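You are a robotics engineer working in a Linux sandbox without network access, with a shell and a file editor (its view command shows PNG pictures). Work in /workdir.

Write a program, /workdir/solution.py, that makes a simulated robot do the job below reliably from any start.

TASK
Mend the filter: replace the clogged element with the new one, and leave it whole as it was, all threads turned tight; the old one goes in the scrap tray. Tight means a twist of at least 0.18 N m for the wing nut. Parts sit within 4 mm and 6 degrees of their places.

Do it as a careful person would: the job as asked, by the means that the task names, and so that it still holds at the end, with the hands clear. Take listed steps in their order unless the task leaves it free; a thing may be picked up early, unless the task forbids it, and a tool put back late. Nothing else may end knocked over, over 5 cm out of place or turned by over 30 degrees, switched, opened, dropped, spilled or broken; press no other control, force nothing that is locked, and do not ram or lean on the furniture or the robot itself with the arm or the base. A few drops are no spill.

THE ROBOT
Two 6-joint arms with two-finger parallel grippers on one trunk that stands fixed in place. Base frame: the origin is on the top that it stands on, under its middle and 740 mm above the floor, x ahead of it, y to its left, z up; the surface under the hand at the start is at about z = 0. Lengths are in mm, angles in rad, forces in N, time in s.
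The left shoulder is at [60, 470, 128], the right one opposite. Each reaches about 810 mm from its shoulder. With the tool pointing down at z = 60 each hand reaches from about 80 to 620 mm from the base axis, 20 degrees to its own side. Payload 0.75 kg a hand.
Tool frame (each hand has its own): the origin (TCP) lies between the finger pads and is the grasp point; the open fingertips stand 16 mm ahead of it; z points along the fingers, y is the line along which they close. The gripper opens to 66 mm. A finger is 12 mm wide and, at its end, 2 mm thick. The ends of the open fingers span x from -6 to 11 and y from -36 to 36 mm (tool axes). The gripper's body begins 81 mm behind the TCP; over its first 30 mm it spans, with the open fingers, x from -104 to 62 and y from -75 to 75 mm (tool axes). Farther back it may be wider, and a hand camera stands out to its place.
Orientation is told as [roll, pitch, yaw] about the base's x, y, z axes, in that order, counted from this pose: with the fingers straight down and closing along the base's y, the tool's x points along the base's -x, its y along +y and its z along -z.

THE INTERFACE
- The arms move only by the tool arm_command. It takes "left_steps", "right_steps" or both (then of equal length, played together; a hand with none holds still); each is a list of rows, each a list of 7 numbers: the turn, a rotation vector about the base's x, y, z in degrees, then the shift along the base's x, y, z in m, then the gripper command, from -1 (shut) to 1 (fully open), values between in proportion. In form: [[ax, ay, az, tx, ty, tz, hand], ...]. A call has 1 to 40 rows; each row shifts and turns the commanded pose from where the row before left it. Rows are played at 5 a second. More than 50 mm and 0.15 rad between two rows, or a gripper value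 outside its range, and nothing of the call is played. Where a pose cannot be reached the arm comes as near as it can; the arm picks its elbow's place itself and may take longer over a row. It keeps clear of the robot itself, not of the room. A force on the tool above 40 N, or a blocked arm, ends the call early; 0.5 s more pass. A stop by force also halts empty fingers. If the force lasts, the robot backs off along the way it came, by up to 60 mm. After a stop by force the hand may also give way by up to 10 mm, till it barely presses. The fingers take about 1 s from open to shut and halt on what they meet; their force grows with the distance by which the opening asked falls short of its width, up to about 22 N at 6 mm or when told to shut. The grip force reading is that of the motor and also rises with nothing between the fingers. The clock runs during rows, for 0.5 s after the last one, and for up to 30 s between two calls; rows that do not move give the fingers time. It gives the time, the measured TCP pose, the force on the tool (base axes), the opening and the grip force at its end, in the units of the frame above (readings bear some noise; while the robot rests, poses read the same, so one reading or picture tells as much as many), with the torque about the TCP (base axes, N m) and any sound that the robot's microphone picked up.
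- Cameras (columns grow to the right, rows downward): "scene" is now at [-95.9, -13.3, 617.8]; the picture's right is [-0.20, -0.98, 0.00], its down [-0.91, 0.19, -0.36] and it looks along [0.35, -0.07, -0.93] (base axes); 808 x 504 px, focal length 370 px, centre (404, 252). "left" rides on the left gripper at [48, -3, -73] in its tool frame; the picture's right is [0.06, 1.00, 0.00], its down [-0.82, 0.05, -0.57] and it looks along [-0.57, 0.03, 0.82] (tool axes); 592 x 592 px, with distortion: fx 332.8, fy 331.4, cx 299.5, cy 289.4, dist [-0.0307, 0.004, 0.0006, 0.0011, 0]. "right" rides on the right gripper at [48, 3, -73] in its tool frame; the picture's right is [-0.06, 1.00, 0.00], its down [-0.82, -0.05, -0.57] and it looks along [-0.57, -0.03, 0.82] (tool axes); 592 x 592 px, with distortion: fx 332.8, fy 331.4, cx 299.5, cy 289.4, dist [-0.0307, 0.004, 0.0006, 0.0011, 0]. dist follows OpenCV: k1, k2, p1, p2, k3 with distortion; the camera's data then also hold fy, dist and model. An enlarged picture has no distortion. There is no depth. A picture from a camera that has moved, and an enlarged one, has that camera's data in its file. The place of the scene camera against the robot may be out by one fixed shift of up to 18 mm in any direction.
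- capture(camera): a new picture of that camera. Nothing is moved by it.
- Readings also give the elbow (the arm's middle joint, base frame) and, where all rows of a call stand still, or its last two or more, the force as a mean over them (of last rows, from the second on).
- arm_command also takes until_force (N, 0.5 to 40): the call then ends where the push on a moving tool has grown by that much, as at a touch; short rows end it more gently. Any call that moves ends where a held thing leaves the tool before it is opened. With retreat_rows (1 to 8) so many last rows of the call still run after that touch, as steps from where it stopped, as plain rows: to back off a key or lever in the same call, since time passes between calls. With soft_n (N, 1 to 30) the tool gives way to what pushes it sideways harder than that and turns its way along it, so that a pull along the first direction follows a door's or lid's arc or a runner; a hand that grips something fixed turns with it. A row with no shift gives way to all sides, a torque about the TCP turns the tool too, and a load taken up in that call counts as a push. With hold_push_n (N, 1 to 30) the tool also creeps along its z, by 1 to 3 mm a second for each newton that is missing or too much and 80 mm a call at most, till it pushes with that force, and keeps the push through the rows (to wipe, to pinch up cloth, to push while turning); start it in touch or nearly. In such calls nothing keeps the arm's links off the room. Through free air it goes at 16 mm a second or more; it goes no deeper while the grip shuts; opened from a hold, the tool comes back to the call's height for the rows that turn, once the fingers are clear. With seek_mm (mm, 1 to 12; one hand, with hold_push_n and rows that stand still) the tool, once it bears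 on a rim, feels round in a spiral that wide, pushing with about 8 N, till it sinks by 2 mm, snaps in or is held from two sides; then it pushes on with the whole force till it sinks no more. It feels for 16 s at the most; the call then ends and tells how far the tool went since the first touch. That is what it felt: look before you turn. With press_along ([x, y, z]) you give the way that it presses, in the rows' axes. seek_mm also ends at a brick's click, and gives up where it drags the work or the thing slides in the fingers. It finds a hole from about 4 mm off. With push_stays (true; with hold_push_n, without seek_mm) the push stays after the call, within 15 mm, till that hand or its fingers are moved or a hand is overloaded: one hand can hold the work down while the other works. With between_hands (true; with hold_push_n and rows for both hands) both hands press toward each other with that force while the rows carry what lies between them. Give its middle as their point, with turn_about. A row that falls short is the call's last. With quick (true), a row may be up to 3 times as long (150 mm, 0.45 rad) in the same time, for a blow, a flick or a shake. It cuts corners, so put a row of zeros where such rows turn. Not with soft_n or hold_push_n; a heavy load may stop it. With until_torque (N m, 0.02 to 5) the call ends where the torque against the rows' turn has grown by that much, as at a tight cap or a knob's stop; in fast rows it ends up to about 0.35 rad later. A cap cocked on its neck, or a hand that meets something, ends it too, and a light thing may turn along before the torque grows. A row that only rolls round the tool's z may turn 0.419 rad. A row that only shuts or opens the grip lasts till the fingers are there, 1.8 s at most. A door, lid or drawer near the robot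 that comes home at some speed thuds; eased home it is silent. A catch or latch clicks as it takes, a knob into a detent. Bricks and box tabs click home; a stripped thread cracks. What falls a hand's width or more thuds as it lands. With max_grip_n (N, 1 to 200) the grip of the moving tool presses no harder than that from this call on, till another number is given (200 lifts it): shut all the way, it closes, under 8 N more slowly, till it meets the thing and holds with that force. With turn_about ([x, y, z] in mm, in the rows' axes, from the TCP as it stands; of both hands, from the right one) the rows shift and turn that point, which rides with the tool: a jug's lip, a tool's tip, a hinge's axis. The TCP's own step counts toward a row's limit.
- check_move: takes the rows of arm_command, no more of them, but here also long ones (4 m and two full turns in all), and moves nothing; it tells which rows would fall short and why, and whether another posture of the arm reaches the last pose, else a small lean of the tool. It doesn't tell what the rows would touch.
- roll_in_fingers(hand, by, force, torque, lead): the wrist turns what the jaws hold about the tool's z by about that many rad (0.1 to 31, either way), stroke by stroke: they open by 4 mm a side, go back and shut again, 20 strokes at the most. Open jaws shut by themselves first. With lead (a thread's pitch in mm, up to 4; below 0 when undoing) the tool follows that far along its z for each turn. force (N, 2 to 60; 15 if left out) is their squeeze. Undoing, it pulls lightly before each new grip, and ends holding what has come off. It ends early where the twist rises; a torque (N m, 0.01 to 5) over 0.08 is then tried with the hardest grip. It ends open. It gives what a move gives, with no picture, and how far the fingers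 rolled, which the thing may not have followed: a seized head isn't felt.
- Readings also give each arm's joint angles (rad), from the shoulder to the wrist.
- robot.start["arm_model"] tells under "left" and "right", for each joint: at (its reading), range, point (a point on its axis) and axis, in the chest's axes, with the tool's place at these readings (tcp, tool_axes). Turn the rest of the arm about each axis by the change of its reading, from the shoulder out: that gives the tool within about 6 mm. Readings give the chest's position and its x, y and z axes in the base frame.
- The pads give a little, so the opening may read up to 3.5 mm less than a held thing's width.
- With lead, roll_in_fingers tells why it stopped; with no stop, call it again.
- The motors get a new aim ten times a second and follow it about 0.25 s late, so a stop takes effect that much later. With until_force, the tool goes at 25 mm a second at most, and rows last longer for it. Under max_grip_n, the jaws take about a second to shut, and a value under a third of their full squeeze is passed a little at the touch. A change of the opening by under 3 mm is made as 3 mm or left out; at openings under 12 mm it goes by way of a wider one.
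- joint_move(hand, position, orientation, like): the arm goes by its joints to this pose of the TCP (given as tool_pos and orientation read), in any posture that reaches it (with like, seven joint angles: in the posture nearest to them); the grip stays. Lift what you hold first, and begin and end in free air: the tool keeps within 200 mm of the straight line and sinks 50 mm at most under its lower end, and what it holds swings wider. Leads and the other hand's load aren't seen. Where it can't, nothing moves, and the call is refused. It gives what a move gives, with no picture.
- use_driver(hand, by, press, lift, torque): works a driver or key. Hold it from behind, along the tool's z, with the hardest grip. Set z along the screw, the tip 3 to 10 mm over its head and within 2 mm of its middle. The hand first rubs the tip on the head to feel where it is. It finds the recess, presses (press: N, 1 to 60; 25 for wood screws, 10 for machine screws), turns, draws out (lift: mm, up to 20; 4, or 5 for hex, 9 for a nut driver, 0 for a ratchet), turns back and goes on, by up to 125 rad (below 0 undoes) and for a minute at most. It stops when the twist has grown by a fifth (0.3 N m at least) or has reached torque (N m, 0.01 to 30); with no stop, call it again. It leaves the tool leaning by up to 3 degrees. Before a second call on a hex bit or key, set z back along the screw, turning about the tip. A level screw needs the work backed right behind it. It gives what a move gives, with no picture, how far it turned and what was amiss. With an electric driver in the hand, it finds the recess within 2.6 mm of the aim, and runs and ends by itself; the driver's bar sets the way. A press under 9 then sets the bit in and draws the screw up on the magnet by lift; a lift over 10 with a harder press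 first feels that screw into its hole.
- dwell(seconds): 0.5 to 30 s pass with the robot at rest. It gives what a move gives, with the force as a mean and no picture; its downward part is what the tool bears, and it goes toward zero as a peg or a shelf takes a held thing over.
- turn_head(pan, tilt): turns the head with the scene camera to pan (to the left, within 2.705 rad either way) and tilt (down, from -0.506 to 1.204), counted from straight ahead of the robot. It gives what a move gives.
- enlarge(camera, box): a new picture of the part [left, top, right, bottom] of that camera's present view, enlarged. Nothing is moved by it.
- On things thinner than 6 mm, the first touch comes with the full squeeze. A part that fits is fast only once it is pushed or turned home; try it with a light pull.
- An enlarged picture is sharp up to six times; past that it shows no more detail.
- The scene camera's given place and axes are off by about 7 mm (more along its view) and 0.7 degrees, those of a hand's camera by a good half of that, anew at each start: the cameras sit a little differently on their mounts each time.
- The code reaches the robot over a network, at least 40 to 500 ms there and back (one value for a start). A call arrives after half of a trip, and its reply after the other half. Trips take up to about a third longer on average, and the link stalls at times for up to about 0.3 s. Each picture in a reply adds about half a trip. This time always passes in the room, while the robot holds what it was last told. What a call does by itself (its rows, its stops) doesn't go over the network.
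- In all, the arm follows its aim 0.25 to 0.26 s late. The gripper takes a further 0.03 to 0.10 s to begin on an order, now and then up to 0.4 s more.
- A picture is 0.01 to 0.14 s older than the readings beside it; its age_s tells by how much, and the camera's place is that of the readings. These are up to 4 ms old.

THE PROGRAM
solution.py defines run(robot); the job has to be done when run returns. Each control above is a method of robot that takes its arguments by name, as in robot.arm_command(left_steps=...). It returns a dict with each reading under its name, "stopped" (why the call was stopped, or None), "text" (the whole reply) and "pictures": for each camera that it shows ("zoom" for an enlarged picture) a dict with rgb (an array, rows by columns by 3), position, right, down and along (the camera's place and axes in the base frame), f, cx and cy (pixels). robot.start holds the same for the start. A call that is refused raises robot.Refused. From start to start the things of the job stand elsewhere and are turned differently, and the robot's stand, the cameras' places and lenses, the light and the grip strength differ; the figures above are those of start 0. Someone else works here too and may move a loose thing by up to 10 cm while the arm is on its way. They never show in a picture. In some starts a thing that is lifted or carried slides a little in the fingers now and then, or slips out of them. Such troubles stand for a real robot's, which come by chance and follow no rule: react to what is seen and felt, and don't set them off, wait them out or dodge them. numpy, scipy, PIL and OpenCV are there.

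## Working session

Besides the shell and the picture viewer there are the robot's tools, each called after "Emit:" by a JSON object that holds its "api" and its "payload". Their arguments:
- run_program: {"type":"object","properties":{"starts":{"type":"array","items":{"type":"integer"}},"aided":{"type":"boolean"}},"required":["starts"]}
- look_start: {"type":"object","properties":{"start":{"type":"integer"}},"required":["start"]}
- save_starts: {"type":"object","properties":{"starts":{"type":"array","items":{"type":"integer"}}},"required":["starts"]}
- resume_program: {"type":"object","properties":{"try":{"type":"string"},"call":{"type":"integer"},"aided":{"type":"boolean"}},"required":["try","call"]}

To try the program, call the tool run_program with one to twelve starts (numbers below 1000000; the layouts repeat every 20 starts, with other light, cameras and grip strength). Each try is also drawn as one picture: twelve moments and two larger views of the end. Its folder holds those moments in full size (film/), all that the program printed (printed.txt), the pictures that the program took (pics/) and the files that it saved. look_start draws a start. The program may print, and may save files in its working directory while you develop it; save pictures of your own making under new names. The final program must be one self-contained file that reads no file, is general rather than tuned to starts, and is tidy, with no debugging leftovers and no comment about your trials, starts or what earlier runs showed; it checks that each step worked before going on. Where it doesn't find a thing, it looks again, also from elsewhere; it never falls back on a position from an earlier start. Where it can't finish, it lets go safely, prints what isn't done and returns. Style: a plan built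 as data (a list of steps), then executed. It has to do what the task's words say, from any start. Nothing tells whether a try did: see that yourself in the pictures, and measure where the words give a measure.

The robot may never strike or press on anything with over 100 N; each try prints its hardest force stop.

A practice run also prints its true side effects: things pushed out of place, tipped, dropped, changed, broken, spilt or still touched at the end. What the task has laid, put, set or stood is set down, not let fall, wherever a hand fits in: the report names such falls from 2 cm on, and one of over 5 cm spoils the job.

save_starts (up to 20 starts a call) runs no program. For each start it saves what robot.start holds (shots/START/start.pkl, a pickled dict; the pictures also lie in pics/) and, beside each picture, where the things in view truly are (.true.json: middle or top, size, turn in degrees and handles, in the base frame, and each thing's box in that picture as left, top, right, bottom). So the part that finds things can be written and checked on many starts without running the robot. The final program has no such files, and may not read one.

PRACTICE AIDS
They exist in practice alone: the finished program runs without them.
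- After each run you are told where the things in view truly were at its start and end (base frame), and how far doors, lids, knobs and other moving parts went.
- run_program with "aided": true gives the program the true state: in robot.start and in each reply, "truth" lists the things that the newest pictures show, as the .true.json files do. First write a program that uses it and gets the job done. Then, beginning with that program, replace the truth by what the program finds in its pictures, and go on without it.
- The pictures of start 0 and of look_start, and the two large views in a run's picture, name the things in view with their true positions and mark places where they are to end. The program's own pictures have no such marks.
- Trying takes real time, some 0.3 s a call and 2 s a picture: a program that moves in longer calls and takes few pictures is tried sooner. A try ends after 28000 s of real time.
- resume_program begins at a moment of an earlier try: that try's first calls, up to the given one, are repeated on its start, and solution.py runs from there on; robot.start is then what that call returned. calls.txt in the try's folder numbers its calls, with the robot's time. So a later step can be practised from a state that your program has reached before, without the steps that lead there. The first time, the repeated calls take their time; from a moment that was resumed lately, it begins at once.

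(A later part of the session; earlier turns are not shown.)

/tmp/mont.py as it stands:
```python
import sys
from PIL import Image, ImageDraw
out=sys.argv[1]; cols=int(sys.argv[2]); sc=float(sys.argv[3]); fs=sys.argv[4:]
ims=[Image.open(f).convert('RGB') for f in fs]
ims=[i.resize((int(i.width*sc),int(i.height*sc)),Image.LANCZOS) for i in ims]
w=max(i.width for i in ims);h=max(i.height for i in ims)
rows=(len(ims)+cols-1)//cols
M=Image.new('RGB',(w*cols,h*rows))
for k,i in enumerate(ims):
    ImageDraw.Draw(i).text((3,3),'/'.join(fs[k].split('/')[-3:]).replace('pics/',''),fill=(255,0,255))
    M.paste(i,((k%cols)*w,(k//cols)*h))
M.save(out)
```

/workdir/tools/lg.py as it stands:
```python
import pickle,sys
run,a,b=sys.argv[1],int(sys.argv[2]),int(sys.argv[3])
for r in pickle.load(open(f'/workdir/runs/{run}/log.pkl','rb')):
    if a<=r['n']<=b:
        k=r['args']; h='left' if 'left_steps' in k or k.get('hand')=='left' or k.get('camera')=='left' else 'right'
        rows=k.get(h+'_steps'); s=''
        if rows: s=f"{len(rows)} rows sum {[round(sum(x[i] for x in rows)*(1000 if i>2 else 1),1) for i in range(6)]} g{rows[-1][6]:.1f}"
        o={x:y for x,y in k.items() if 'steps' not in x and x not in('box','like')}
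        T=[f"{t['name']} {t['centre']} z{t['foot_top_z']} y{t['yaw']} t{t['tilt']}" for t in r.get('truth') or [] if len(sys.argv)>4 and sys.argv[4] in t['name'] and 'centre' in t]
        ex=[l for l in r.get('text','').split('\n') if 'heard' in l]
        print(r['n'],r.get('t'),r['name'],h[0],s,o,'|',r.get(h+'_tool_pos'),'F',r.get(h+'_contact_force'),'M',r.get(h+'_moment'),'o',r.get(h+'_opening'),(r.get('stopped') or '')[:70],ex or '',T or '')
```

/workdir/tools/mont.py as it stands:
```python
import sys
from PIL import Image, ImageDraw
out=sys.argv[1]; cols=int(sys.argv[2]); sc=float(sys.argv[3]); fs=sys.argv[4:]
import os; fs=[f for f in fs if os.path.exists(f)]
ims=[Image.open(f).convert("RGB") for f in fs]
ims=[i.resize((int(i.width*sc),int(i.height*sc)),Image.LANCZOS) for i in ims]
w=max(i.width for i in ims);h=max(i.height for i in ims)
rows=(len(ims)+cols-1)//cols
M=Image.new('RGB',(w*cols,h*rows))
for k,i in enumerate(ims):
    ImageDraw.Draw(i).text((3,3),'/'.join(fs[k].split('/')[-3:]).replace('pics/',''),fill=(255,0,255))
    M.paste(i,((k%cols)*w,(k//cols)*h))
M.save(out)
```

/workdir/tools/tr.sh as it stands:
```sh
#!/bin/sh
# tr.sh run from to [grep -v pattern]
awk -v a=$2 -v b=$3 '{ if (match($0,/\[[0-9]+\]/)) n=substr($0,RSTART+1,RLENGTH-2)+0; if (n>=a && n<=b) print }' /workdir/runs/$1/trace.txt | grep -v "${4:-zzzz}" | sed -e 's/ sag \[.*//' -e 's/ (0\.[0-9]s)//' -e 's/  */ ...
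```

```bash
cd /workdir && W=230 sh tools/tr.sh 023_start36 340 470 'pin share\|see_load'
```

```text
 [343] 477s ease_to True miss [-0.4 0.2 0.6] r at [ 339.7 -218.3 19.1] yaw 59 J6 -0.37 o 65.9 F [ 1.3 -0.1 2.3] M [-0.09, 0.01, 0.07] off [-13.5 3.3 -2.4]
 [343] 477s settle miss [-0.4 0.2 0.6] r at [ 339.7 -218.3 19.1] yaw 59 J6 -0.37 o 65.9 F [ 1.3 -0.1 2.3] M [-0.09, 0.01, 0.07] off [-13.5 3.3 -2.4]
 [344] 477s sight wing nut share 0.85 moved [ 0.2 0.7 -1.2] at [ 340.5 -217.5 -1.2] tilt [-0.9 -0.9] yaw 150 TRUE[344] [355.0, -222.0] z[0.0, 24.0] yaw-120.0 tilt0
 [347] 480s settle miss [-0.4 0.2 0.7] r at [ 339.9 -217.6 19.2] yaw 60 J6 -0.37 o 65.9 F [ 3.7 3.8 -1. ] M [-0.07, 0.06, -0.01] off [-13.5 3.3 -1.2]
 [348] 482s opening r at [ 339.6 -217.7 19.4] yaw 60 J6 -0.37 o 16.5 F [5. 4.6 0.8] M [-0.07, 0.08, -0.01] off [-13.5 3.3 -1.2]
 [351] 488s cross miss [-0.4 -3.1 -0.2] r at [335.3 -49.7 196.3] yaw 60 J6 -0.11 o 16.5 F [-1.6 -2.1 -2.2] M [0.01, 0.0, -0.05] load [335.6 -49.1 177.1] [0.4 0.5] off [-13.5 3.3 -1.2]
 [352] 488s pin share 0.94 moved [-0. -0.2 0.8] at [336.1 -46.6 0.8] tilt [-0.4 -0.1] yaw -0 
 [356] 493s settle miss [-0.8 -0.2 -0.2] r at [333.4 -49.3 183.5] yaw 60 J6 -0.11 o 16.5 F [4.5 6.5 1.6] M [-0.03, 0.13, -0.06] load [334.7 -46.8 163.8] [0.2 0.1] off [-12.6 3.7 -2. ]
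 [357] 493s pin share 0.89 moved [-0.1 -0.5 0. ] at [335.7 -47.1 0. ] tilt [-0.1 0.1] yaw -0 
 [360] 498s ease_to False miss [-0. -0.7 8.1] r at [334. -50.1 176.2] yaw 59 J6 -0.11 o 16.5 F [ 0.1 -1.4 12.2] M [-0.14, 0.03, 0.08] load [335.6 -47.1 156.2] [-0.1 -0.4] off [-12.3 4. -2. ]
 [361] STOP row 3 (right hand): it sank and bears again, or is held from two sides; the commanded pose is now the measured one | ['the right tool went since the first touch: [0.9, 1.8, -5.9]'] [347.3, -52.2, 172.4] [2.8, 4.2, 4.4]
 [362] 502s ease_to True miss [1. 1. 3.] r at [335. -48.4 171.1] yaw 59 J6 -0.11 o 16.5 F [-2.2 -4.9 -3.2] M [0.09, -0.01, 0.09] load [336.8 -45.4 151.1] [-0.5 -0.6] off [-12.3 4. -2. ]
 [363] 504s opening r at [334.5 -48.7 172.5] yaw 59 J6 -0.10 o 65.9 F [-3.4 -6.6 -1.9] M [-0.01, -0.1, 0.03] load [336.3 -45.8 152.5] [-0.4 -0.3] off [-12.3 4. -2. ]
 [366] 506s pin share 0.81 moved [0.1 0. 0.8] at [335.6 -46.6 0.8] tilt [0.1 0.1] yaw -0 
 [366] 506s sight wing nut share 0.05 moved [0. 2.3 0.5] at [335.6 -44.2 152.5] tilt [-0. -0.] yaw 75 TRUE[366] [370.0, 115.0] z[-5.0, 21.0] yaw38.0 tilt119
 the wing nut is not where it was
 [367] 513s cross miss [-7.3 -1.4 4.7] r at [ 190.1 -430. 351.8] yaw 45 J6 -0.57 o 65.9 F [-0.4 1.5 -2.9] M [0.03, -0.06, -0.07] off [-12.7 3.8 -2.9]
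 [369] 513s search_stud wing nut share 0.73 moved [-0.2 0. -0.5] at [336.2 -46.5 -0.4] tilt [-0.6 -0. ] yaw -0 TRUE[369] [370.0, 115.0] z[-5.0, 21.0] yaw38.0 tilt119
 [369] 513s search_stud wing nut share 0.02 moved [-2.9 -1.5 -5.8] at [332.7 -48. 138.2] tilt [-0. -0.] yaw 90 TRUE[369] [370.0, 115.0] z[-5.0, 21.0] yaw38.0 tilt119
 [371] 513s search_table wing nut share 0.22 moved [-1.5 -4.1 -2.6] at [352.1 111.8 -2.6] tilt [0.1 0.1] yaw 95 TRUE[371] [370.0, 115.0] z[-5.0, 21.0] yaw38.0 tilt119
 [371] 513s search_table wing nut share 0.44 moved [10.1 -4.9 -0.3] at [363.5 105.1 8.7] tilt 90 yaw 127 TRUE[371] [370.0, 115.0] z[-5.0, 21.0] yaw38.0 tilt119
 [371] 513s search_table wing nut share 0.75 moved [ 9.5 -3.9 1.4] at [362.9 106.9 15.2] tilt 119 yaw 128 TRUE[371] [370.0, 115.0] z[-5.0, 21.0] yaw38.0 tilt119
 route wing nut [362.9 107. 13.8] tilt 119 yaw 128 None None
 route wing nut [362.9 107. 13.8] tilt 119 yaw 128 None ('left', 21, 38)
 [372] 521s cross miss [ 0.8 -0.9 -5.2] l at [327.1 95.4 71.5] yaw 38 J6 1.96 o 65.9 F [ 0.4 -0.8 3.2] M [0.02, 0.11, -0.06] off [-5.9 15.3 -4.4]
 [373] 521s sight wing nut share 0.77 moved [ 5.4 -1. -3. ] at [368. 105.5 10.3] tilt 117 yaw 126 TRUE[373] [370.0, 115.0] z[-5.0, 21.0] yaw38.0 tilt119
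 [374] 523s settle miss [-1.7 -0.2 -2. ] l at [351.1 111.8 45.7] yaw 36 J6 1.91 o 65.9 F [ 0.8 -0.8 2.1] M [0.01, 0.02, 0.1] off [-5.9 15.3 -4.4]
 [375] 523s sight wing nut share 0.69 moved [ 0.4 1.2 -2. ] at [366.3 105.1 11.3] tilt 117 yaw 126 TRUE[375] [370.0, 115.0] z[-5.0, 21.0] yaw38.0 tilt119
 [376] 525s opening l at [351.5 112.2 44.3] yaw 36 J6 1.91 o 60.0 F [ 0.9 -0.7 1.6] M [0.0, -0.01, 0.01] off [-5.9 15.3 -4.4]
 [379] 528s ease_to True miss [-0.9 -1.8 1.5] l at [351. 110.5 23.4] yaw 36 J6 1.95 o 59.9 F [ 0.7 -1.3 4.4] M [0.2, 0.07, 0.05] off [-5.9 15.3 -4.4]
 [382] 531s settle miss [-0.2 -0.9 0.8] l at [351.7 111.4 22.7] yaw 36 J6 1.95 o 59.9 F [-2.2 0.4 5.5] M [0.14, 0.15, 0.04] off [-5.9 15.3 -4.4]
 [383] 531s sight wing nut share 0.67 moved [ 1.4 0.7 -2.3] at [366.4 104.9 11. ] tilt 117 yaw 126 TRUE[383] [370.0, 115.0] z[-5.0, 21.0] yaw38.0 tilt119
 [383] 531s settle miss [ 0.5 -0. 0.8] l at [351.7 111.4 22.7] yaw 36 J6 1.95 o 59.9 F [-2.2 0.4 5.5] M [0.14, 0.15, 0.04] off [-5.9 15.3 -4.4]
 [385] 534s opening l at [353.6 113.4 16.8] yaw 36 J6 1.96 o 12.0 F [-0.2 -0.8 4.7] M [-0.06, 0.04, -0.04] off [-5.9 15.3 -4.4]
 landing {'onward': True} (array([180., 0., 0.]), 21, -60)
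 [388] 544s cross miss [ 1.6 1.9 -5.6] l at [183.3 6.3 96.3] yaw -60 J6 0.49 o 11.8 F [2. 0.2 0.8] M [-0.07, 0.04, -0.07] load [172.5 -3.4 93.2] [43.4 25.3] off [-5.9 15.3 -4.4]
 [390] 546s settle miss [ 0.5 -0.7 0. ] l at [182.2 3.7 35.9] yaw -60 J6 0.56 o 11.8 F [ 0.2 -0.4 2.2] M [0.07, 0.01, -0.01] load [171.4 -6. 32.8] [43.4 25.2] off [-5.9 15.3 -4.4]
 [391] STOP row 11 (left hand): UF | [] [188.9, -12.8, 24.3] [-0.7, 0.1, 0.1] [-0.07, 0.04, -0.01]
 [392] STOP row 3 (left hand): UF | [] [189.3, -13.5, 24.6] [0.9, 1.8, -0.2] [-0.07, -0.03, -0.01]
 [392] 550s touch_down True l at [183.4 1.8 20.2] yaw -60 J6 0.61 o 11.8 F [ 0.9 1.8 -0.2] M [-0.07, -0.03, -0.01] load [172.7 -8. 17.2] [43.5 25. ] off [-5.9 15.3 -4.4]
 [393] 551s opening l at [185. 1.9 20.6] yaw -60 J6 0.60 o 65.9 F [0.9 0. 0.5] M [0.13, 0.03, -0.01] load [174.3 -7.9 17.6] [43.5 24.9] off [-5.9 15.3 -4.4]
 [396] 554s sight wing nut share 0.70 moved [13.6 6.6 0.9] at [186.7 -2.2 14.4] tilt 117 yaw 36 TRUE[396] [215.0, 6.0] z[-5.0, 21.0] yaw-53.0 tilt119
 [396] 554s sight wing nut share 0.19 moved [ 7.6 5.5 13. ] at [189.7 3. 13. ] tilt [-1.5 -0.9] yaw 34 TRUE[396] [215.0, 6.0] z[-5.0, 21.0] yaw-53.0 tilt119
 [396] 554s sight wing nut share 0.27 moved [10.1 8.6 2. ] at [182.1 -1. 11.9] tilt 94 yaw 35 TRUE[396] [215.0, 6.0] z[-5.0, 21.0] yaw-53.0 tilt119
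 [396] 554s sight wing nut share 0.70 moved [13.6 6.6 0.9] at [186.7 -2.2 14.4] tilt 117 yaw 36 TRUE[396] [215.0, 6.0] z[-5.0, 21.0] yaw-53.0 tilt119
 route wing nut [187.5 -3. 13.8] tilt 119 yaw 36 None ('left', -44, 36)
 [397] 562s cross miss [ 1.1 0.6 -1. ] l at [209.8 13. 75.7] yaw 36 J6 1.22 o 65.9 F [ 0.2 -0.6 2.7] M [0.09, 0.04, 0.0] off [-5.9 15.3 -4.4]
 [398] 562s sight wing nut share 0.67 moved [ 6.4 19.3 -8.8] at [193.9 15.8 4.3] tilt 115 yaw 37 TRUE[398] [215.0, 6.0] z[-5.0, 21.0] yaw-53.0 tilt119
 [398] 562s sight wing nut share 0.14 moved [ 5. 10.9 3. ] at [201.2 14.4 3. ] tilt [-1. -1.5] yaw 16 TRUE[398] [215.0, 6.0] z[-5.0, 21.0] yaw-53.0 tilt119
 [398] 562s sight wing nut share 0.70 moved [ 6. 19.2 -11.7] at [192.5 15.2 -2.2] tilt 93 yaw 37 TRUE[398] [215.0, 6.0] z[-5.0, 21.0] yaw-53.0 tilt119
 [398] 562s sight wing nut share 0.68 moved [ 6.4 19.3 -8.9] at [193.9 15.8 4.3] tilt 116 yaw 37 TRUE[398] [215.0, 6.0] z[-5.0, 21.0] yaw-53.0 tilt119
 [399] 564s settle miss [-0.8 -0.1 2.6] l at [215.4 31.7 53.2] yaw 37 J6 1.12 o 65.9 F [ 4. -6.5 -1.5] M [0.06, 0.02, -0.07] off [-5.9 15.3 -4.4]
 [400] 564s sight wing nut share 0.51 moved [ -1.6 0.6 -14.5] at [192.3 15.3 -6.1] tilt 87 yaw 38 TRUE[400] [215.0, 6.0] z[-5.0, 21.0] yaw-53.0 tilt119
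 [401] 566s opening l at [215.5 31.8 53.6] yaw 37 J6 1.12 o 60.0 F [ 5.1 -6.4 -2.1] M [0.11, 0.02, -0.05] off [-5.9 15.3 -4.4]
 [405] 571s ease_to True miss [0.2 0.1 0.9] l at [217.1 34. 22.5] yaw 37 J6 1.04 o 60.0 F [ 0.8 -1.7 2.4] M [0.1, 0.06, -0.05] off [-5.9 15.3 -4.4]
 [405] 571s settle miss [0.2 0.1 0.9] l at [217.1 34. 22.5] yaw 37 J6 1.04 o 60.0 F [ 0.8 -1.7 2.4] M [0.1, 0.06, -0.05] off [-5.9 15.3 -4.4]
 [406] 571s sight wing nut share 0.60 moved [ -2.9 -3.2 -15.2] at [191.7 13.5 -4.9] tilt 96 yaw 37 TRUE[406] [215.0, 6.0] z[-5.0, 21.0] yaw-53.0 tilt119
 [408] 574s settle miss [ 0.9 -0.1 0.2] l at [218.5 32.9 21.8] yaw 37 J6 1.05 o 60.0 F [ 1.1 -0.6 1.4] M [0.02, 0.1, 0.02] off [-5.9 15.3 -4.4]
 [410] 577s opening l at [218.3 33.6 16.5] yaw 37 J6 1.03 o 0.0 F [ 1.7 -1.1 0.9] M [0.03, 0.07, -0.1] off [-5.9 15.3 -4.4]
 the fingers did not shut on the wing nut
 [411] 578s opening l at [218.2 33.6 16.3] yaw 37 J6 1.03 o 12.0 F [ 0. -0.4 1.4] M [-0.03, -0.06, 0.04] off [-5.9 15.3 -4.4]
 [413] 581s opening l at [239.3 48.7 45.8] yaw 37 J6 1.07 o 65.7 F [-0.4 -2.3 -3.3] M [-0.03, 0.02, -0.08] off [-5.9 15.3 -4.4]
 route wing nut [195.1 15.9 9. ] tilt 90 yaw 37 None None
 route wing nut [195.1 15.9 9. ] tilt 90 yaw 37 None ('left', 0, -143)
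 [415] 592s cross miss [-0.9 -0.3 -0.4] l at [206.9 25.3 72.6] yaw -142 J6 -1.18 o 65.7 F [ 0.8 -1.2 2.5] M [0.05, 0.05, -0.05] off [-5.9 15.3 -4.4]
 [416] 592s sight wing nut share 0.48 moved [ -1.6 -15.3 -3.5] at [193.4 0.7 5.9] tilt 92 yaw 37 TRUE[416] [215.0, 6.0] z[-5.0, 21.0] yaw-53.0 tilt119
 [416] 592s sight wing nut share 0.18 moved [ 12.4 -26.1 9.8] at [217.2 -3. 9.8] tilt [-0.5 0.4] yaw 40 TRUE[416] [215.0, 6.0] z[-5.0, 21.0] yaw-53.0 tilt119
 [416] 592s sight wing nut share 0.48 moved [ -1.7 -15.3 -3.4] at [193.4 0.7 5.9] tilt 92 yaw 37 TRUE[416] [215.0, 6.0] z[-5.0, 21.0] yaw-53.0 tilt119
 [416] 592s sight wing nut share 0.79 moved [ -1.2 -14.8 -0.6] at [195. 2.4 13.5] tilt 121 yaw 37 TRUE[416] [215.0, 6.0] z[-5.0, 21.0] yaw-53.0 tilt119
 [417] 594s settle miss [ 0.4 1.9 -1.5] l at [206.8 12.5 39.5] yaw -143 J6 -1.17 o 65.7 F [-2. 6.6 0.7] M [0.04, 0.07, -0.04] off [-5.9 15.3 -4.4]
 [418] 594s sight wing nut share 0.79 moved [-0.5 -0.4 -1. ] at [194.9 2.2 13.5] tilt 123 yaw 37 TRUE[418] [215.0, 6.0] z[-5.0, 21.0] yaw-53.0 tilt119
 [419] 596s opening l at [206.5 11.8 39.4] yaw -143 J6 -1.17 o 59.9 F [-1.4 7.8 0.9] M [0.04, 0.04, 0.04] off [-5.9 15.3 -4.4]
 [422] 599s ease_to True miss [-0.5 -0.8 1. ] l at [205.7 9.7 17. ] yaw -143 J6 -1.18 o 59.9 F [-0.1 -1.5 2.6] M [0.06, -0.03, -0.05] off [-5.9 15.3 -4.4]
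 [422] 599s settle miss [-0.5 -0.8 1. ] l at [205.7 9.7 17. ] yaw -143 J6 -1.18 o 59.9 F [-0.1 -1.5 2.6] M [0.06, -0.03, -0.05] off [-5.9 15.3 -4.4]
 [423] 599s sight wing nut share 0.73 moved [-1. -0.5 -1.6] at [194.4 2.1 13.3] tilt 125 yaw 36 TRUE[423] [215.0, 6.0] z[-5.0, 21.0] yaw-53.0 tilt119
 [423] 599s settle miss [-0.2 -0.8 1. ] l at [205.7 9.7 17. ] yaw -143 J6 -1.18 o 59.9 F [-0.1 -1.5 2.6] M [0.06, -0.03, -0.05] off [-5.9 15.3 -4.4]
 [425] 602s opening l at [205.5 10.2 12.9] yaw -143 J6 -1.18 o 43.7 F [-1.1 2.5 3.3] M [-0.14, -0.09, -0.01] off [-5.9 15.3 -4.4]
 landing {'onward': True} (array([120., 0., 0.]), 0, -60)
 [428] 611s cross miss [ 0.5 0.5 -0.6] l at [118.9 3.8 98.4] yaw -60 J6 0.44 o 43.7 F [ 1.1 -0.7 2.1] M [0.06, -0.01, -0.01] load [124.9 -7.6 100.1] [-21.4 38.9] off [-5.9 15.3 -4.4]
 [430] 613s settle miss [ 0.3 -0.4 1.1] l at [118.5 3.1 34.1] yaw -60 J6 0.45 o 43.7 F [ 0.6 -0.6 1.8] M [0.06, 0.03, -0.02] load [124.8 -8.6 35.3] [-21.5 39.1] off [-5.9 15.3 -4.4]
 [431] STOP row 11 (left hand): UF | [] [123.9, -9.4, 17.8] [-0.6, 6.1, -0.1] [-0.02, 0.0, -0.02]
 [432] STOP row 5 (left hand): UF | [] [124.7, -9.9, 17.5] [-1.1, 0.9, 0.2] [0.08, -0.04, 0.04]
 [432] 618s touch_down True l at [118.8 5.4 13.1] yaw -60 J6 0.46 o 43.7 F [-1.1 0.9 0.2] M [0.08, -0.04, 0.04] load [125.1 -6.3 14.2] [-21.5 39.5] off [-5.9 15.3 -4.4]
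 [433] 619s opening l at [118.6 5.4 13.1] yaw -60 J6 0.46 o 65.7 F [ 0.2 0.8 -0.6] M [0.0, -0.02, 0.03] load [124.9 -6.3 14.2] [-21.6 39.4] off [-5.9 15.3 -4.4]
 [436] 621s sight wing nut share 0.68 moved [-5.7 13.3 -0.1] at [127. -6.7 13.5] tilt 118 yaw 120 TRUE[436] [136.0, 1.0] z[-5.0, 21.0] yaw30.0 tilt119
 [436] 621s sight wing nut share 0.15 moved [-14.3 -1.1 -5.1] at [113.6 -12.1 -5.1] tilt [-1.4 1. ] yaw 38 TRUE[436] [136.0, 1.0] z[-5.0, 21.0] yaw30.0 tilt119
 [436] 621s sight wing nut share 0.55 moved [-5.2 12.7 -2.4] at [128.1 -8.2 9.4] tilt 103 yaw 119 TRUE[436] [136.0, 1.0] z[-5.0, 21.0] yaw30.0 tilt119
 [436] 621s sight wing nut share 0.74 moved [-5.5 13.1 -0.4] at [127. -6.7 13.6] tilt 120 yaw 120 TRUE[436] [136.0, 1.0] z[-5.0, 21.0] yaw30.0 tilt119
 route wing nut [127.2 -6.6 13.8] tilt 119 yaw 120 None ('left', -44, 120)
 [437] 631s cross miss [-0.8 -0.6 2.3] l at [113.4 15.6 79. ] yaw 120 J6 -1.40 o 65.7 F [-1.2 -0.9 2.5] M [0.05, -0.04, 0.03] off [-5.9 15.3 -4.4]
 [438] 631s sight wing nut share 0.68 moved [-27.6 4.1 2.5] at [99.3 -3.1 15.6] tilt 115 yaw 116 TRUE[438] [136.0, 1.0] z[-5.0, 21.0] yaw30.0 tilt119
 [438] 631s sight wing nut share 0.17 moved [-24.2 -2.2 -0.8] at [97.8 1. -0.8] tilt [-0.3 -3.2] yaw 137 TRUE[438] [136.0, 1.0] z[-5.0, 21.0] yaw30.0 tilt119
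 [438] 631s sight wing nut share 0.74 moved [-27.5 3.9 0.1] at [99.8 -4.4 10. ] tilt 94 yaw 116 TRUE[438] [136.0, 1.0] z[-5.0, 21.0] yaw30.0 tilt119
 [439] STOP None | [] [109.2, 0.8, 75.0] [0.4, -0.5, 2.9] [0.05, -0.06, 0.08]
 the hand met something on its way
 route wing nut [99.8 -4.4 9. ] tilt 90 yaw 116 None None
 route wing nut [99.8 -4.4 9. ] tilt 90 yaw 116 None ('right', 0, 116)
 [441] 642s cross miss [-5.2 3. 0.6] l at [199. 450.7 346.2] yaw -45 J6 -0.49 o 65.7 F [ 0.2 -0.1 -0.5] M [0.01, 0.08, -0.04] off [-5.9 15.3 -4.4]
 [442] 648s cross miss [ 1.1 -0.8 -1.7] r at [93.8 9.2 71.3] yaw 116 J6 -0.58 o 65.9 F [1. 1.1 2.3] M [-0.08, 0.03, 0.1] off [-12.7 3.8 -2.9]
 [443] 648s sight wing nut share 0.40 moved [27.5 -1.2 -3.4] at [128.6 -4.9 5.9] tilt 91 yaw 123 TRUE[443] [136.0, 1.0] z[-5.0, 21.0] yaw30.0 tilt119
 [443] 648s sight wing nut share 0.29 moved [28.9 -4. 2.4] at [123.9 1.1 2.5] tilt [-2. 5.6] yaw 119 TRUE[443] [136.0, 1.0] z[-5.0, 21.0] yaw30.0 tilt119
 [443] 648s sight wing nut share 0.41 moved [26.3 0. -1.3] at [127. -3.2 11.4] tilt 108 yaw 124 TRUE[443] [136.0, 1.0] z[-5.0, 21.0] yaw30.0 tilt119
 [443] 648s sight wing nut share 0.67 moved [26.8 -0.9 -0.5] at [126.6 -3.7 13.3] tilt 119 yaw 120 TRUE[443] [136.0, 1.0] z[-5.0, 21.0] yaw30.0 tilt119
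 [444] 651s settle miss [ 0. -0.3 0.1] r at [119.6 8.1 41.1] yaw 120 J6 -0.70 o 65.9 F [-0.4 0.9 2.1] M [-0.08, -0.07, -0.05] off [-12.7 3.8 -2.9]
 [445] 651s sight wing nut share 0.63 moved [ 0.9 -0. 0.2] at [127.6 -3.8 14. ] tilt 119 yaw 120 TRUE[445] [136.0, 1.0] z[-5.0, 21.0] yaw30.0 tilt119
 [446] 652s opening r at [119.6 7.5 39. ] yaw 120 J6 -0.70 o 60.0 F [-0.7 -2.7 0.6] M [0.09, -0.07, -0.05] off [-12.7 3.8 -2.9]
 [449] 656s ease_to True miss [ 0.1 -0.2 -0.1] r at [120.5 8.2 15.9] yaw 121 J6 -0.71 o 60.0 F [0. 0.2 2. ] M [-0.04, -0.05, 0.11] off [-12.7 3.8 -2.9]
 [449] 656s settle miss [ 0.1 -0.2 -0.1] r at [120.5 8.2 15.9] yaw 121 J6 -0.71 o 60.0 F [0. 0.2 2. ] M [-0.04, -0.05, 0.11] off [-12.7 3.8 -2.9]
 [450] 656s sight wing nut share 0.65 moved [ 0.2 0.3 -0.4] at [127.7 -3.4 13.4] tilt 119 yaw 120 TRUE[450] [136.0, 1.0] z[-5.0, 21.0] yaw30.0 tilt119
 [450] 656s settle miss [-0.2 -0.2 -0.1] r at [120.5 8.2 15.9] yaw 121 J6 -0.71 o 60.0 F [0. 0.2 2. ] M [-0.04, -0.05, 0.11] off [-12.7 3.8 -2.9]
 [452] 659s opening r at [117.3 8.3 13.7] yaw 120 J6 -0.70 o 42.9 F [-1.1 1.1 10.6] M [-0.34, 0.28, 0.03] off [-12.7 3.8 -2.9]
 landing {'onward': True} (array([ 180., -100., 0.]), 0, 75)
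 [455] 666s cross miss [-0.4 -0.6 0. ] r at [179.5 -97.5 99. ] yaw 75 J6 -0.11 o 42.9 F [-0.5 0.5 0.6] M [-0.09, -0.03, 0.08] load [ 177.9 -111. 97.1] [ 8.4 49.4] off [-12.7 3.8 -2.9]
 [457] 668s settle miss [ 0.3 -0.9 0.4] r at [180.2 -97.7 33.4] yaw 75 J6 -0.11 o 42.9 F [-0.3 -0.6 1.9] M [-0.1, 0.0, 0.0] load [ 178.5 -111.2 31.6] [ 8.4 49.5] off [-12.7 3.8 -2.9]
 [458] STOP row 11 (right hand): UF | [] [192.6, -99.6, 16.6] [0.6, 0.3, 0.7] [0.04, 0.09, 0.03]
 [459] STOP row 3 (right hand): UF | [] [192.6, -100.0, 16.6] [-0.5, -2.7, -0.7] [0.07, 0.06, 0.01]
 [459] 672s touch_down True r at [179.9 -96.2 13.7] yaw 75 J6 -0.11 o 42.9 F [-0.5 -2.7 -0.7] M [0.07, 0.06, 0.01] load [ 178.3 -109.7 11.9] [ 8.3 49.4] off [-12.7 3.8 -2.9]
 [460] 673s opening r at [179.9 -96.5 14. ] yaw 75 J6 -0.11 o 65.9 F [-1.7 -4.2 0.5] M [0.06, 0.02, 0.02] load [ 178.2 -110. 12.2] [ 8.2 49.3] off [-12.7 3.8 -2.9]
 [463] 676s sight wing nut share 0.66 moved [-0.6 -1.1 0.3] at [ 177.7 -110.8 14.2] tilt 120 yaw 81 TRUE[463] [194.0, -105.0] z[-5.0, 21.0] yaw-9.0 tilt119
 [463] 676s sight wing nut share 0.29 moved [-0.9 -2.9 0.2] at [ 178.2 -104.9 0.5] tilt [ 4. 12.7] yaw 82 TRUE[463] [194.0, -105.0] z[-5.0, 21.0] yaw-9.0 tilt119
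 [463] 676s sight wing nut share 0.32 moved [ 0. -1.1 -3.9] at [ 179.1 -112.5 4.7] tilt 88 yaw 85 TRUE[463] [194.0, -105.0] z[-5.0, 21.0] yaw-9.0 tilt119
 [463] 676s sight wing nut share 0.66 moved [-0.6 -1.1 0.3] at [ 177.7 -110.8 14.2] tilt 120 yaw 81 TRUE[463] [194.0, -105.0] z[-5.0, 21.0] yaw-9.0 tilt119
 route wing nut [ 177.7 -110.8 13.8] tilt 119 yaw 81 None ('right', -44, 81)
 [464] 681s cross miss [ 0.7 0.8 -0. ] r at [182.5 -84.1 76.6] yaw 81 J6 -0.17 o 65.9 F [-0.1 1.5 1.7] M [-0.11, 0.07, 0.04] off [-12.7 3.8 -2.9]
 [465] 681s sight wing nut share 0.59 moved [-1.4 1.7 -0.7] at [ 176.4 -109.4 12.7] tilt 117 yaw 81 TRUE[465] [194.0, -105.0] z[-5.0, 21.0] yaw-9.0 tilt119
 [465] 681s sight wing nut share 0.17 moved [ 1.1 -2.4 -2. ] at [ 180.5 -102.7 -2. ] tilt [-0.1 -0.7] yaw 124 TRUE[465] [194.0, -105.0] z[-5.0, 21.0] yaw-9.0 tilt119
 [465] 681s sight wing nut share 0.57 moved [-1.6 1. -4.7] at [ 176. -111.2 2.5] tilt 82 yaw 81 TRUE[465] [194.0, -105.0] z[-5.0, 21.0] yaw-9.0 tilt119
 [465] 681s sight wing nut share 0.62 moved [-1.4 1.7 -0.8] at [ 176.3 -109.4 12.6] tilt 116 yaw 81 TRUE[465] [194.0, -105.0] z[-5.0, 21.0] yaw-9.0 tilt119
 [466] 683s settle miss [ 0.6 0.1 -0.5] r at [181. -82.9 47.1] yaw 81 J6 -0.15 o 65.9 F [0.2 0.5 2. ] M [-0.09, 0.01, 0.02] off [-12.7 3.8 -2.9]
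 [467] 683s sight wing nut share 0.63 moved [ 0.8 -0. -0.7] at [ 177.1 -109.3 12.5] tilt 116 yaw 81 TRUE[467] [194.0, -105.0] z[-5.0, 21.0] yaw-9.0 tilt119
 [468] 685s opening r at [180.7 -83.6 45.3] yaw 81 J6 -0.15 o 60.0 F [-0.7 -1.4 0.9] M [0.0, -0.02, -0.01] off [-12.7 3.8 -2.9]
```

```bash
cd /workdir && W=260 sh tools/tr.sh 023_start36 348 366; python3 tools/lg.py 023_start36 356 366 'wing nut' | cut -c1-260; ls runs/023_start36/dbg | grep '^03[56]'
```

```text
 [348] 482s opening r at [ 339.6 -217.7 19.4] yaw 60 J6 -0.37 o 16.5 F [5. 4.6 0.8] M [-0.07, 0.08, -0.01] off [-13.5 3.3 -1.2]
 [350] 484s see_load wing nut share 0.57 moved [-0.7 -0. -0.2] at [-0.8 -0. 19.3] tilt [-0.4 -0.1] yaw -90 TRUE[350] [354.0, -221.0] z[31.0, 55.0] yaw-120.0 tilt0
 [350] 484s see_load wing nut share 0.62 moved [-1.9 -0. 0.4] at [-0.6 -0.1 19.8] tilt [-6.9 0.3] yaw -90 TRUE[350] [354.0, -221.0] z[31.0, 55.0] yaw-120.0 tilt0
 [351] 488s cross miss [-0.4 -3.1 -0.2] r at [335.3 -49.7 196.3] yaw 60 J6 -0.11 o 16.5 F [-1.6 -2.1 -2.2] M [0.01, 0.0, -0.05] load [335.6 -49.1 177.1] [0.4 0.5] off [-13.5 3.3 -1.2]
 [352] 488s pin share 0.94 moved [-0. -0.2 0.8] at [336.1 -46.6 0.8] tilt [-0.4 -0.1] yaw -0 
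 [352] 488s see_load wing nut share 0.50 moved [-0.5 -0.1 0.5] at [-1.2 -0.1 19.8] tilt [-0.5 -0.2] yaw -90 TRUE[352] [350.0, -53.0] z[177.0, 201.0] yaw-121.0 tilt1
 [352] 488s see_load wing nut share 0.63 moved [-1.9 0.1 0.6] at [-0.8 -0. 20. ] tilt [-6.2 0.5] yaw -91 TRUE[352] [350.0, -53.0] z[177.0, 201.0] yaw-121.0 tilt1
 [356] 493s settle miss [-0.8 -0.2 -0.2] r at [333.4 -49.3 183.5] yaw 60 J6 -0.11 o 16.5 F [4.5 6.5 1.6] M [-0.03, 0.13, -0.06] load [334.7 -46.8 163.8] [0.2 0.1] off [-12.6 3.7 -2. ]
 [357] 493s pin share 0.89 moved [-0.1 -0.5 0. ] at [335.7 -47.1 0. ] tilt [-0.1 0.1] yaw -0 
 [357] 493s see_load wing nut share 0.65 moved [-0.3 -0.1 0.3] at [-1. -0.1 20.3] tilt [-6.1 0.6] yaw -91 TRUE[357] [348.0, -52.0] z[163.0, 191.0] yaw-120.0 tilt6
 [357] 493s see_load wing nut share 0.65 moved [-2.1 -0. 0.8] at [-0.9 -0.1 20.2] tilt [-6.4 0.3] yaw -90 TRUE[357] [348.0, -52.0] z[163.0, 191.0] yaw-120.0 tilt6
 [360] 498s ease_to False miss [-0. -0.7 8.1] r at [334. -50.1 176.2] yaw 59 J6 -0.11 o 16.5 F [ 0.1 -1.4 12.2] M [-0.14, 0.03, 0.08] load [335.6 -47.1 156.2] [-0.1 -0.4] off [-12.3 4. -2. ]
 [361] STOP row 3 (right hand): it sank and bears again, or is held from two sides; the commanded pose is now the measured one | ['the right tool went since the first touch: [0.9, 1.8, -5.9]'] [347.3, -52.2, 172.4] [2.8, 4.2, 4.4] [-0.16, 0.07, 0.01]
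 [362] 502s ease_to True miss [1. 1. 3.] r at [335. -48.4 171.1] yaw 59 J6 -0.11 o 16.5 F [-2.2 -4.9 -3.2] M [0.09, -0.01, 0.09] load [336.8 -45.4 151.1] [-0.5 -0.6] off [-12.3 4. -2. ]
 [363] 504s opening r at [334.5 -48.7 172.5] yaw 59 J6 -0.10 o 65.9 F [-3.4 -6.6 -1.9] M [-0.01, -0.1, 0.03] load [336.3 -45.8 152.5] [-0.4 -0.3] off [-12.3 4. -2. ]
 [366] 506s pin share 0.81 moved [0.1 0. 0.8] at [335.6 -46.6 0.8] tilt [0.1 0.1] yaw -0 
 [366] 506s sight wing nut share 0.05 moved [0. 2.3 0.5] at [335.6 -44.2 152.5] tilt [-0. -0.] yaw 75 TRUE[366] [370.0, 115.0] z[-5.0, 21.0] yaw38.0 tilt119
 the wing nut is not where it was
356 493.1 arm_command r 2 rows sum [-0.2, -0.0, 0.7, -0.6, -0.3, -0.1] g-1.0 {} | [346.0, -53.0, 185.5] F [4.5, 6.5, 1.6] M [-0.03, 0.13, -0.06] o 16.5   ['wing nut [348.0, -52.0, 177.0] z[163.0, 191.0] y-120.0 t6']
357 None enlarge r  {'camera': 'right'} | None F None M None o None   ['wing nut [348.0, -52.0, 177.0] z[163.0, 191.0] y-120.0 t6']
358 494.8 arm_command r 3 rows sum [-0.1, -0.1, -0.0, 0.2, -0.3, -5.4] g-1.0 {} | [345.7, -53.1, 180.2] F [5.5, 8.8, 1.2] M [-0.06, 0.09, -0.08] o 16.5   ['wing nut [347.0, -53.0, 172.0] z[158.0, 186.0] y-120.0 t6']
359 496.0 arm_command r 3 rows sum [0.0, 0.0, -0.6, 4.3, -2.7, -5.1] g-1.0 {} | [346.3, -54.0, 179.1] F [3.5, 4.7, 1.9] M [-0.04, -0.01, 0.01] o 16.5   ['wing nut [348.0, -54.0, 170.0] z[156.0, 185.0] y-120.0 t6']
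360 497.6 arm_command r 5 rows sum [-1.2, 0.9, 0.0, -3.3, 4.2, -18.3] g-1.0 {} | [346.3, -54.1, 178.2] F [0.1, -1.4, 12.2] M [-0.14, 0.03, 0.08] o 16.5   ['wing nut [348.0, -54.0, 170.0] z[155.0, 185.0] y-121.0 t9']
361 501.2 arm_command r 3 rows sum [0.0, 0.0, 0.0, 0.0, 0.0, 0.0] g-1.0 {'hold_push_n': 8, 'seek_mm': 3, 'press_along': [0, 0, -1]} | [347.3, -52.2, 172.4] F [2.8, 4.2, 4.4] M [-0.16, 0.07, 0.01] o 16.5 stopped in row 3 (right hand): it sank and bears again, o
362 502.3 arm_command r 2 rows sum [-0.3, -0.1, -0.0, -1.5, 2.0, 1.0] g-1.0 {} | [347.3, -52.4, 173.1] F [-2.2, -4.9, -3.2] M [0.09, -0.01, 0.09] o 16.5   ['wing nut [348.0, -53.0, 166.0] z[147.0, 185.0] y-121.0 t21']
363 503.9 arm_command r 2 rows sum [0.0, 0.0, 0.0, 0.0, 0.0, 0.0] g1.0 {} | [346.8, -52.7, 174.5] F [-3.4, -6.6, -1.9] M [-0.01, -0.1, 0.03] o 65.9  ['heard: thud'] ['wing nut [400.0, 100.0, 17.0] z[2.0, 32.0] y105.0 t16']
364 505.5 arm_command r 5 rows sum [1.6, -1.1, -0.5, 0.3, -9.0, 55.2] g1.0 {} | [344.6, -55.9, 218.8] F [0.5, 0.7, -2.8] M [0.07, -0.01, 0.04] o 65.9   ['wing nut [370.0, 115.0, 8.0] z[-5.0, 21.0] y38.0 t119']
365 506.3 joint_move r  {'hand': 'right', 'position': [344.4984119879954, -56.92738267413472, 233.4643270270385], 'orientation': [-0.011139600586427711, -0.19170738097965123, 1.069677786349399]} | [344.2, -56.1, 219.7] F [2.4, 3.5, 1.6] M [-0.09, 0.08, 0.0] o 
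366 None enlarge r  {'camera': 'right'} | None F None M None o None   ['wing nut [370.0, 115.0, 8.0] z[-5.0, 21.0] y38.0 t119']
0350_149_see_load.jpg
0350_150_see_load.jpg
0352_151_pin.jpg
0352_152_see_load.jpg
0352_153_see_load.jpg
0357_154_pin.jpg
0357_155_see_load.jpg
0357_156_see_load.jpg
0366_157_pin.jpg
0366_158_sight.jpg
0369_159_search_stud.jpg
0369_160_search_stud.jpg
```

```bash
cd /workdir && D=runs/023_start36/dbg; python3 tools/mont.py /tmp/m.png 3 1.0 $D/0350_149* $D/0350_150* $D/0352_151* $D/0352_153* $D/0357_154* $D/0357_155*; python3 tools/lg.py 023_start36 348 356 'wing nut' | cut -c1-260
```

```text
348 482.1 arm_command r 2 rows sum [0.0, 0.0, 0.0, 0.0, 0.0, 0.0] g-1.0 {} | [353.1, -221.0, 20.6] F [5.0, 4.6, 0.8] M [-0.07, 0.08, -0.01] o 16.5   ['wing nut [354.0, -221.0, 12.0] z[0.0, 24.0] y-121.0 t0']
349 483.9 arm_command r 6 rows sum [0.7, -0.9, -0.0, 3.0, 2.5, 34.8] g-1.0 {} | [353.4, -221.4, 51.5] F [0.5, 0.7, -4.3] M [0.05, -0.01, -0.03] o 16.5   ['wing nut [354.0, -221.0, 43.0] z[31.0, 55.0] y-120.0 t0']
350 None enlarge r  {'camera': 'right'} | None F None M None o None   ['wing nut [354.0, -221.0, 43.0] z[31.0, 55.0] y-120.0 t0']
351 488.4 arm_command r 17 rows sum [-0.3, 1.6, 0.3, -13.3, 168.1, 146.9] g-1.0 {} | [348.8, -53.0, 197.5] F [-1.6, -2.1, -2.2] M [0.01, 0.0, -0.05] o 16.5   ['wing nut [350.0, -53.0, 189.0] z[177.0, 201.0] y-121.0 t1']
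352 None enlarge r  {'camera': 'right'} | None F None M None o None   ['wing nut [350.0, -53.0, 189.0] z[177.0, 201.0] y-121.0 t1']
353 490.0 arm_command r 3 rows sum [6.0, -3.1, -0.0, 1.6, -4.7, -10.5] g-1.0 {} | [347.6, -53.6, 184.1] F [5.3, 7.9, 1.4] M [-0.08, 0.0, -0.07] o 16.5   ['wing nut [349.0, -53.0, 175.0] z[161.0, 189.0] y-121.0 t6']
354 491.0 arm_command r 2 rows sum [0.9, -0.5, -0.1, -3.1, 5.7, 6.2] g-1.0 {} | [347.5, -53.3, 186.9] F [1.9, 0.7, -3.0] M [-0.07, -0.02, 0.09] o 16.5   ['wing nut [349.0, -53.0, 178.0] z[164.0, 192.0] y-121.0 t6']
355 492.0 arm_command r 2 rows sum [-0.8, 0.4, -0.0, -1.4, -2.5, -5.2] g-1.0 {} | [346.7, -52.3, 185.4] F [5.8, 7.2, 2.3] M [-0.11, 0.01, 0.08] o 16.5   ['wing nut [348.0, -52.0, 177.0] z[162.0, 191.0] y-121.0 t6']
356 493.1 arm_command r 2 rows sum [-0.2, -0.0, 0.7, -0.6, -0.3, -0.1] g-1.0 {} | [346.0, -53.0, 185.5] F [4.5, 6.5, 1.6] M [-0.03, 0.13, -0.06] o 16.5   ['wing nut [348.0, -52.0, 177.0] z[163.0, 191.0] y-120.0 t6']
```

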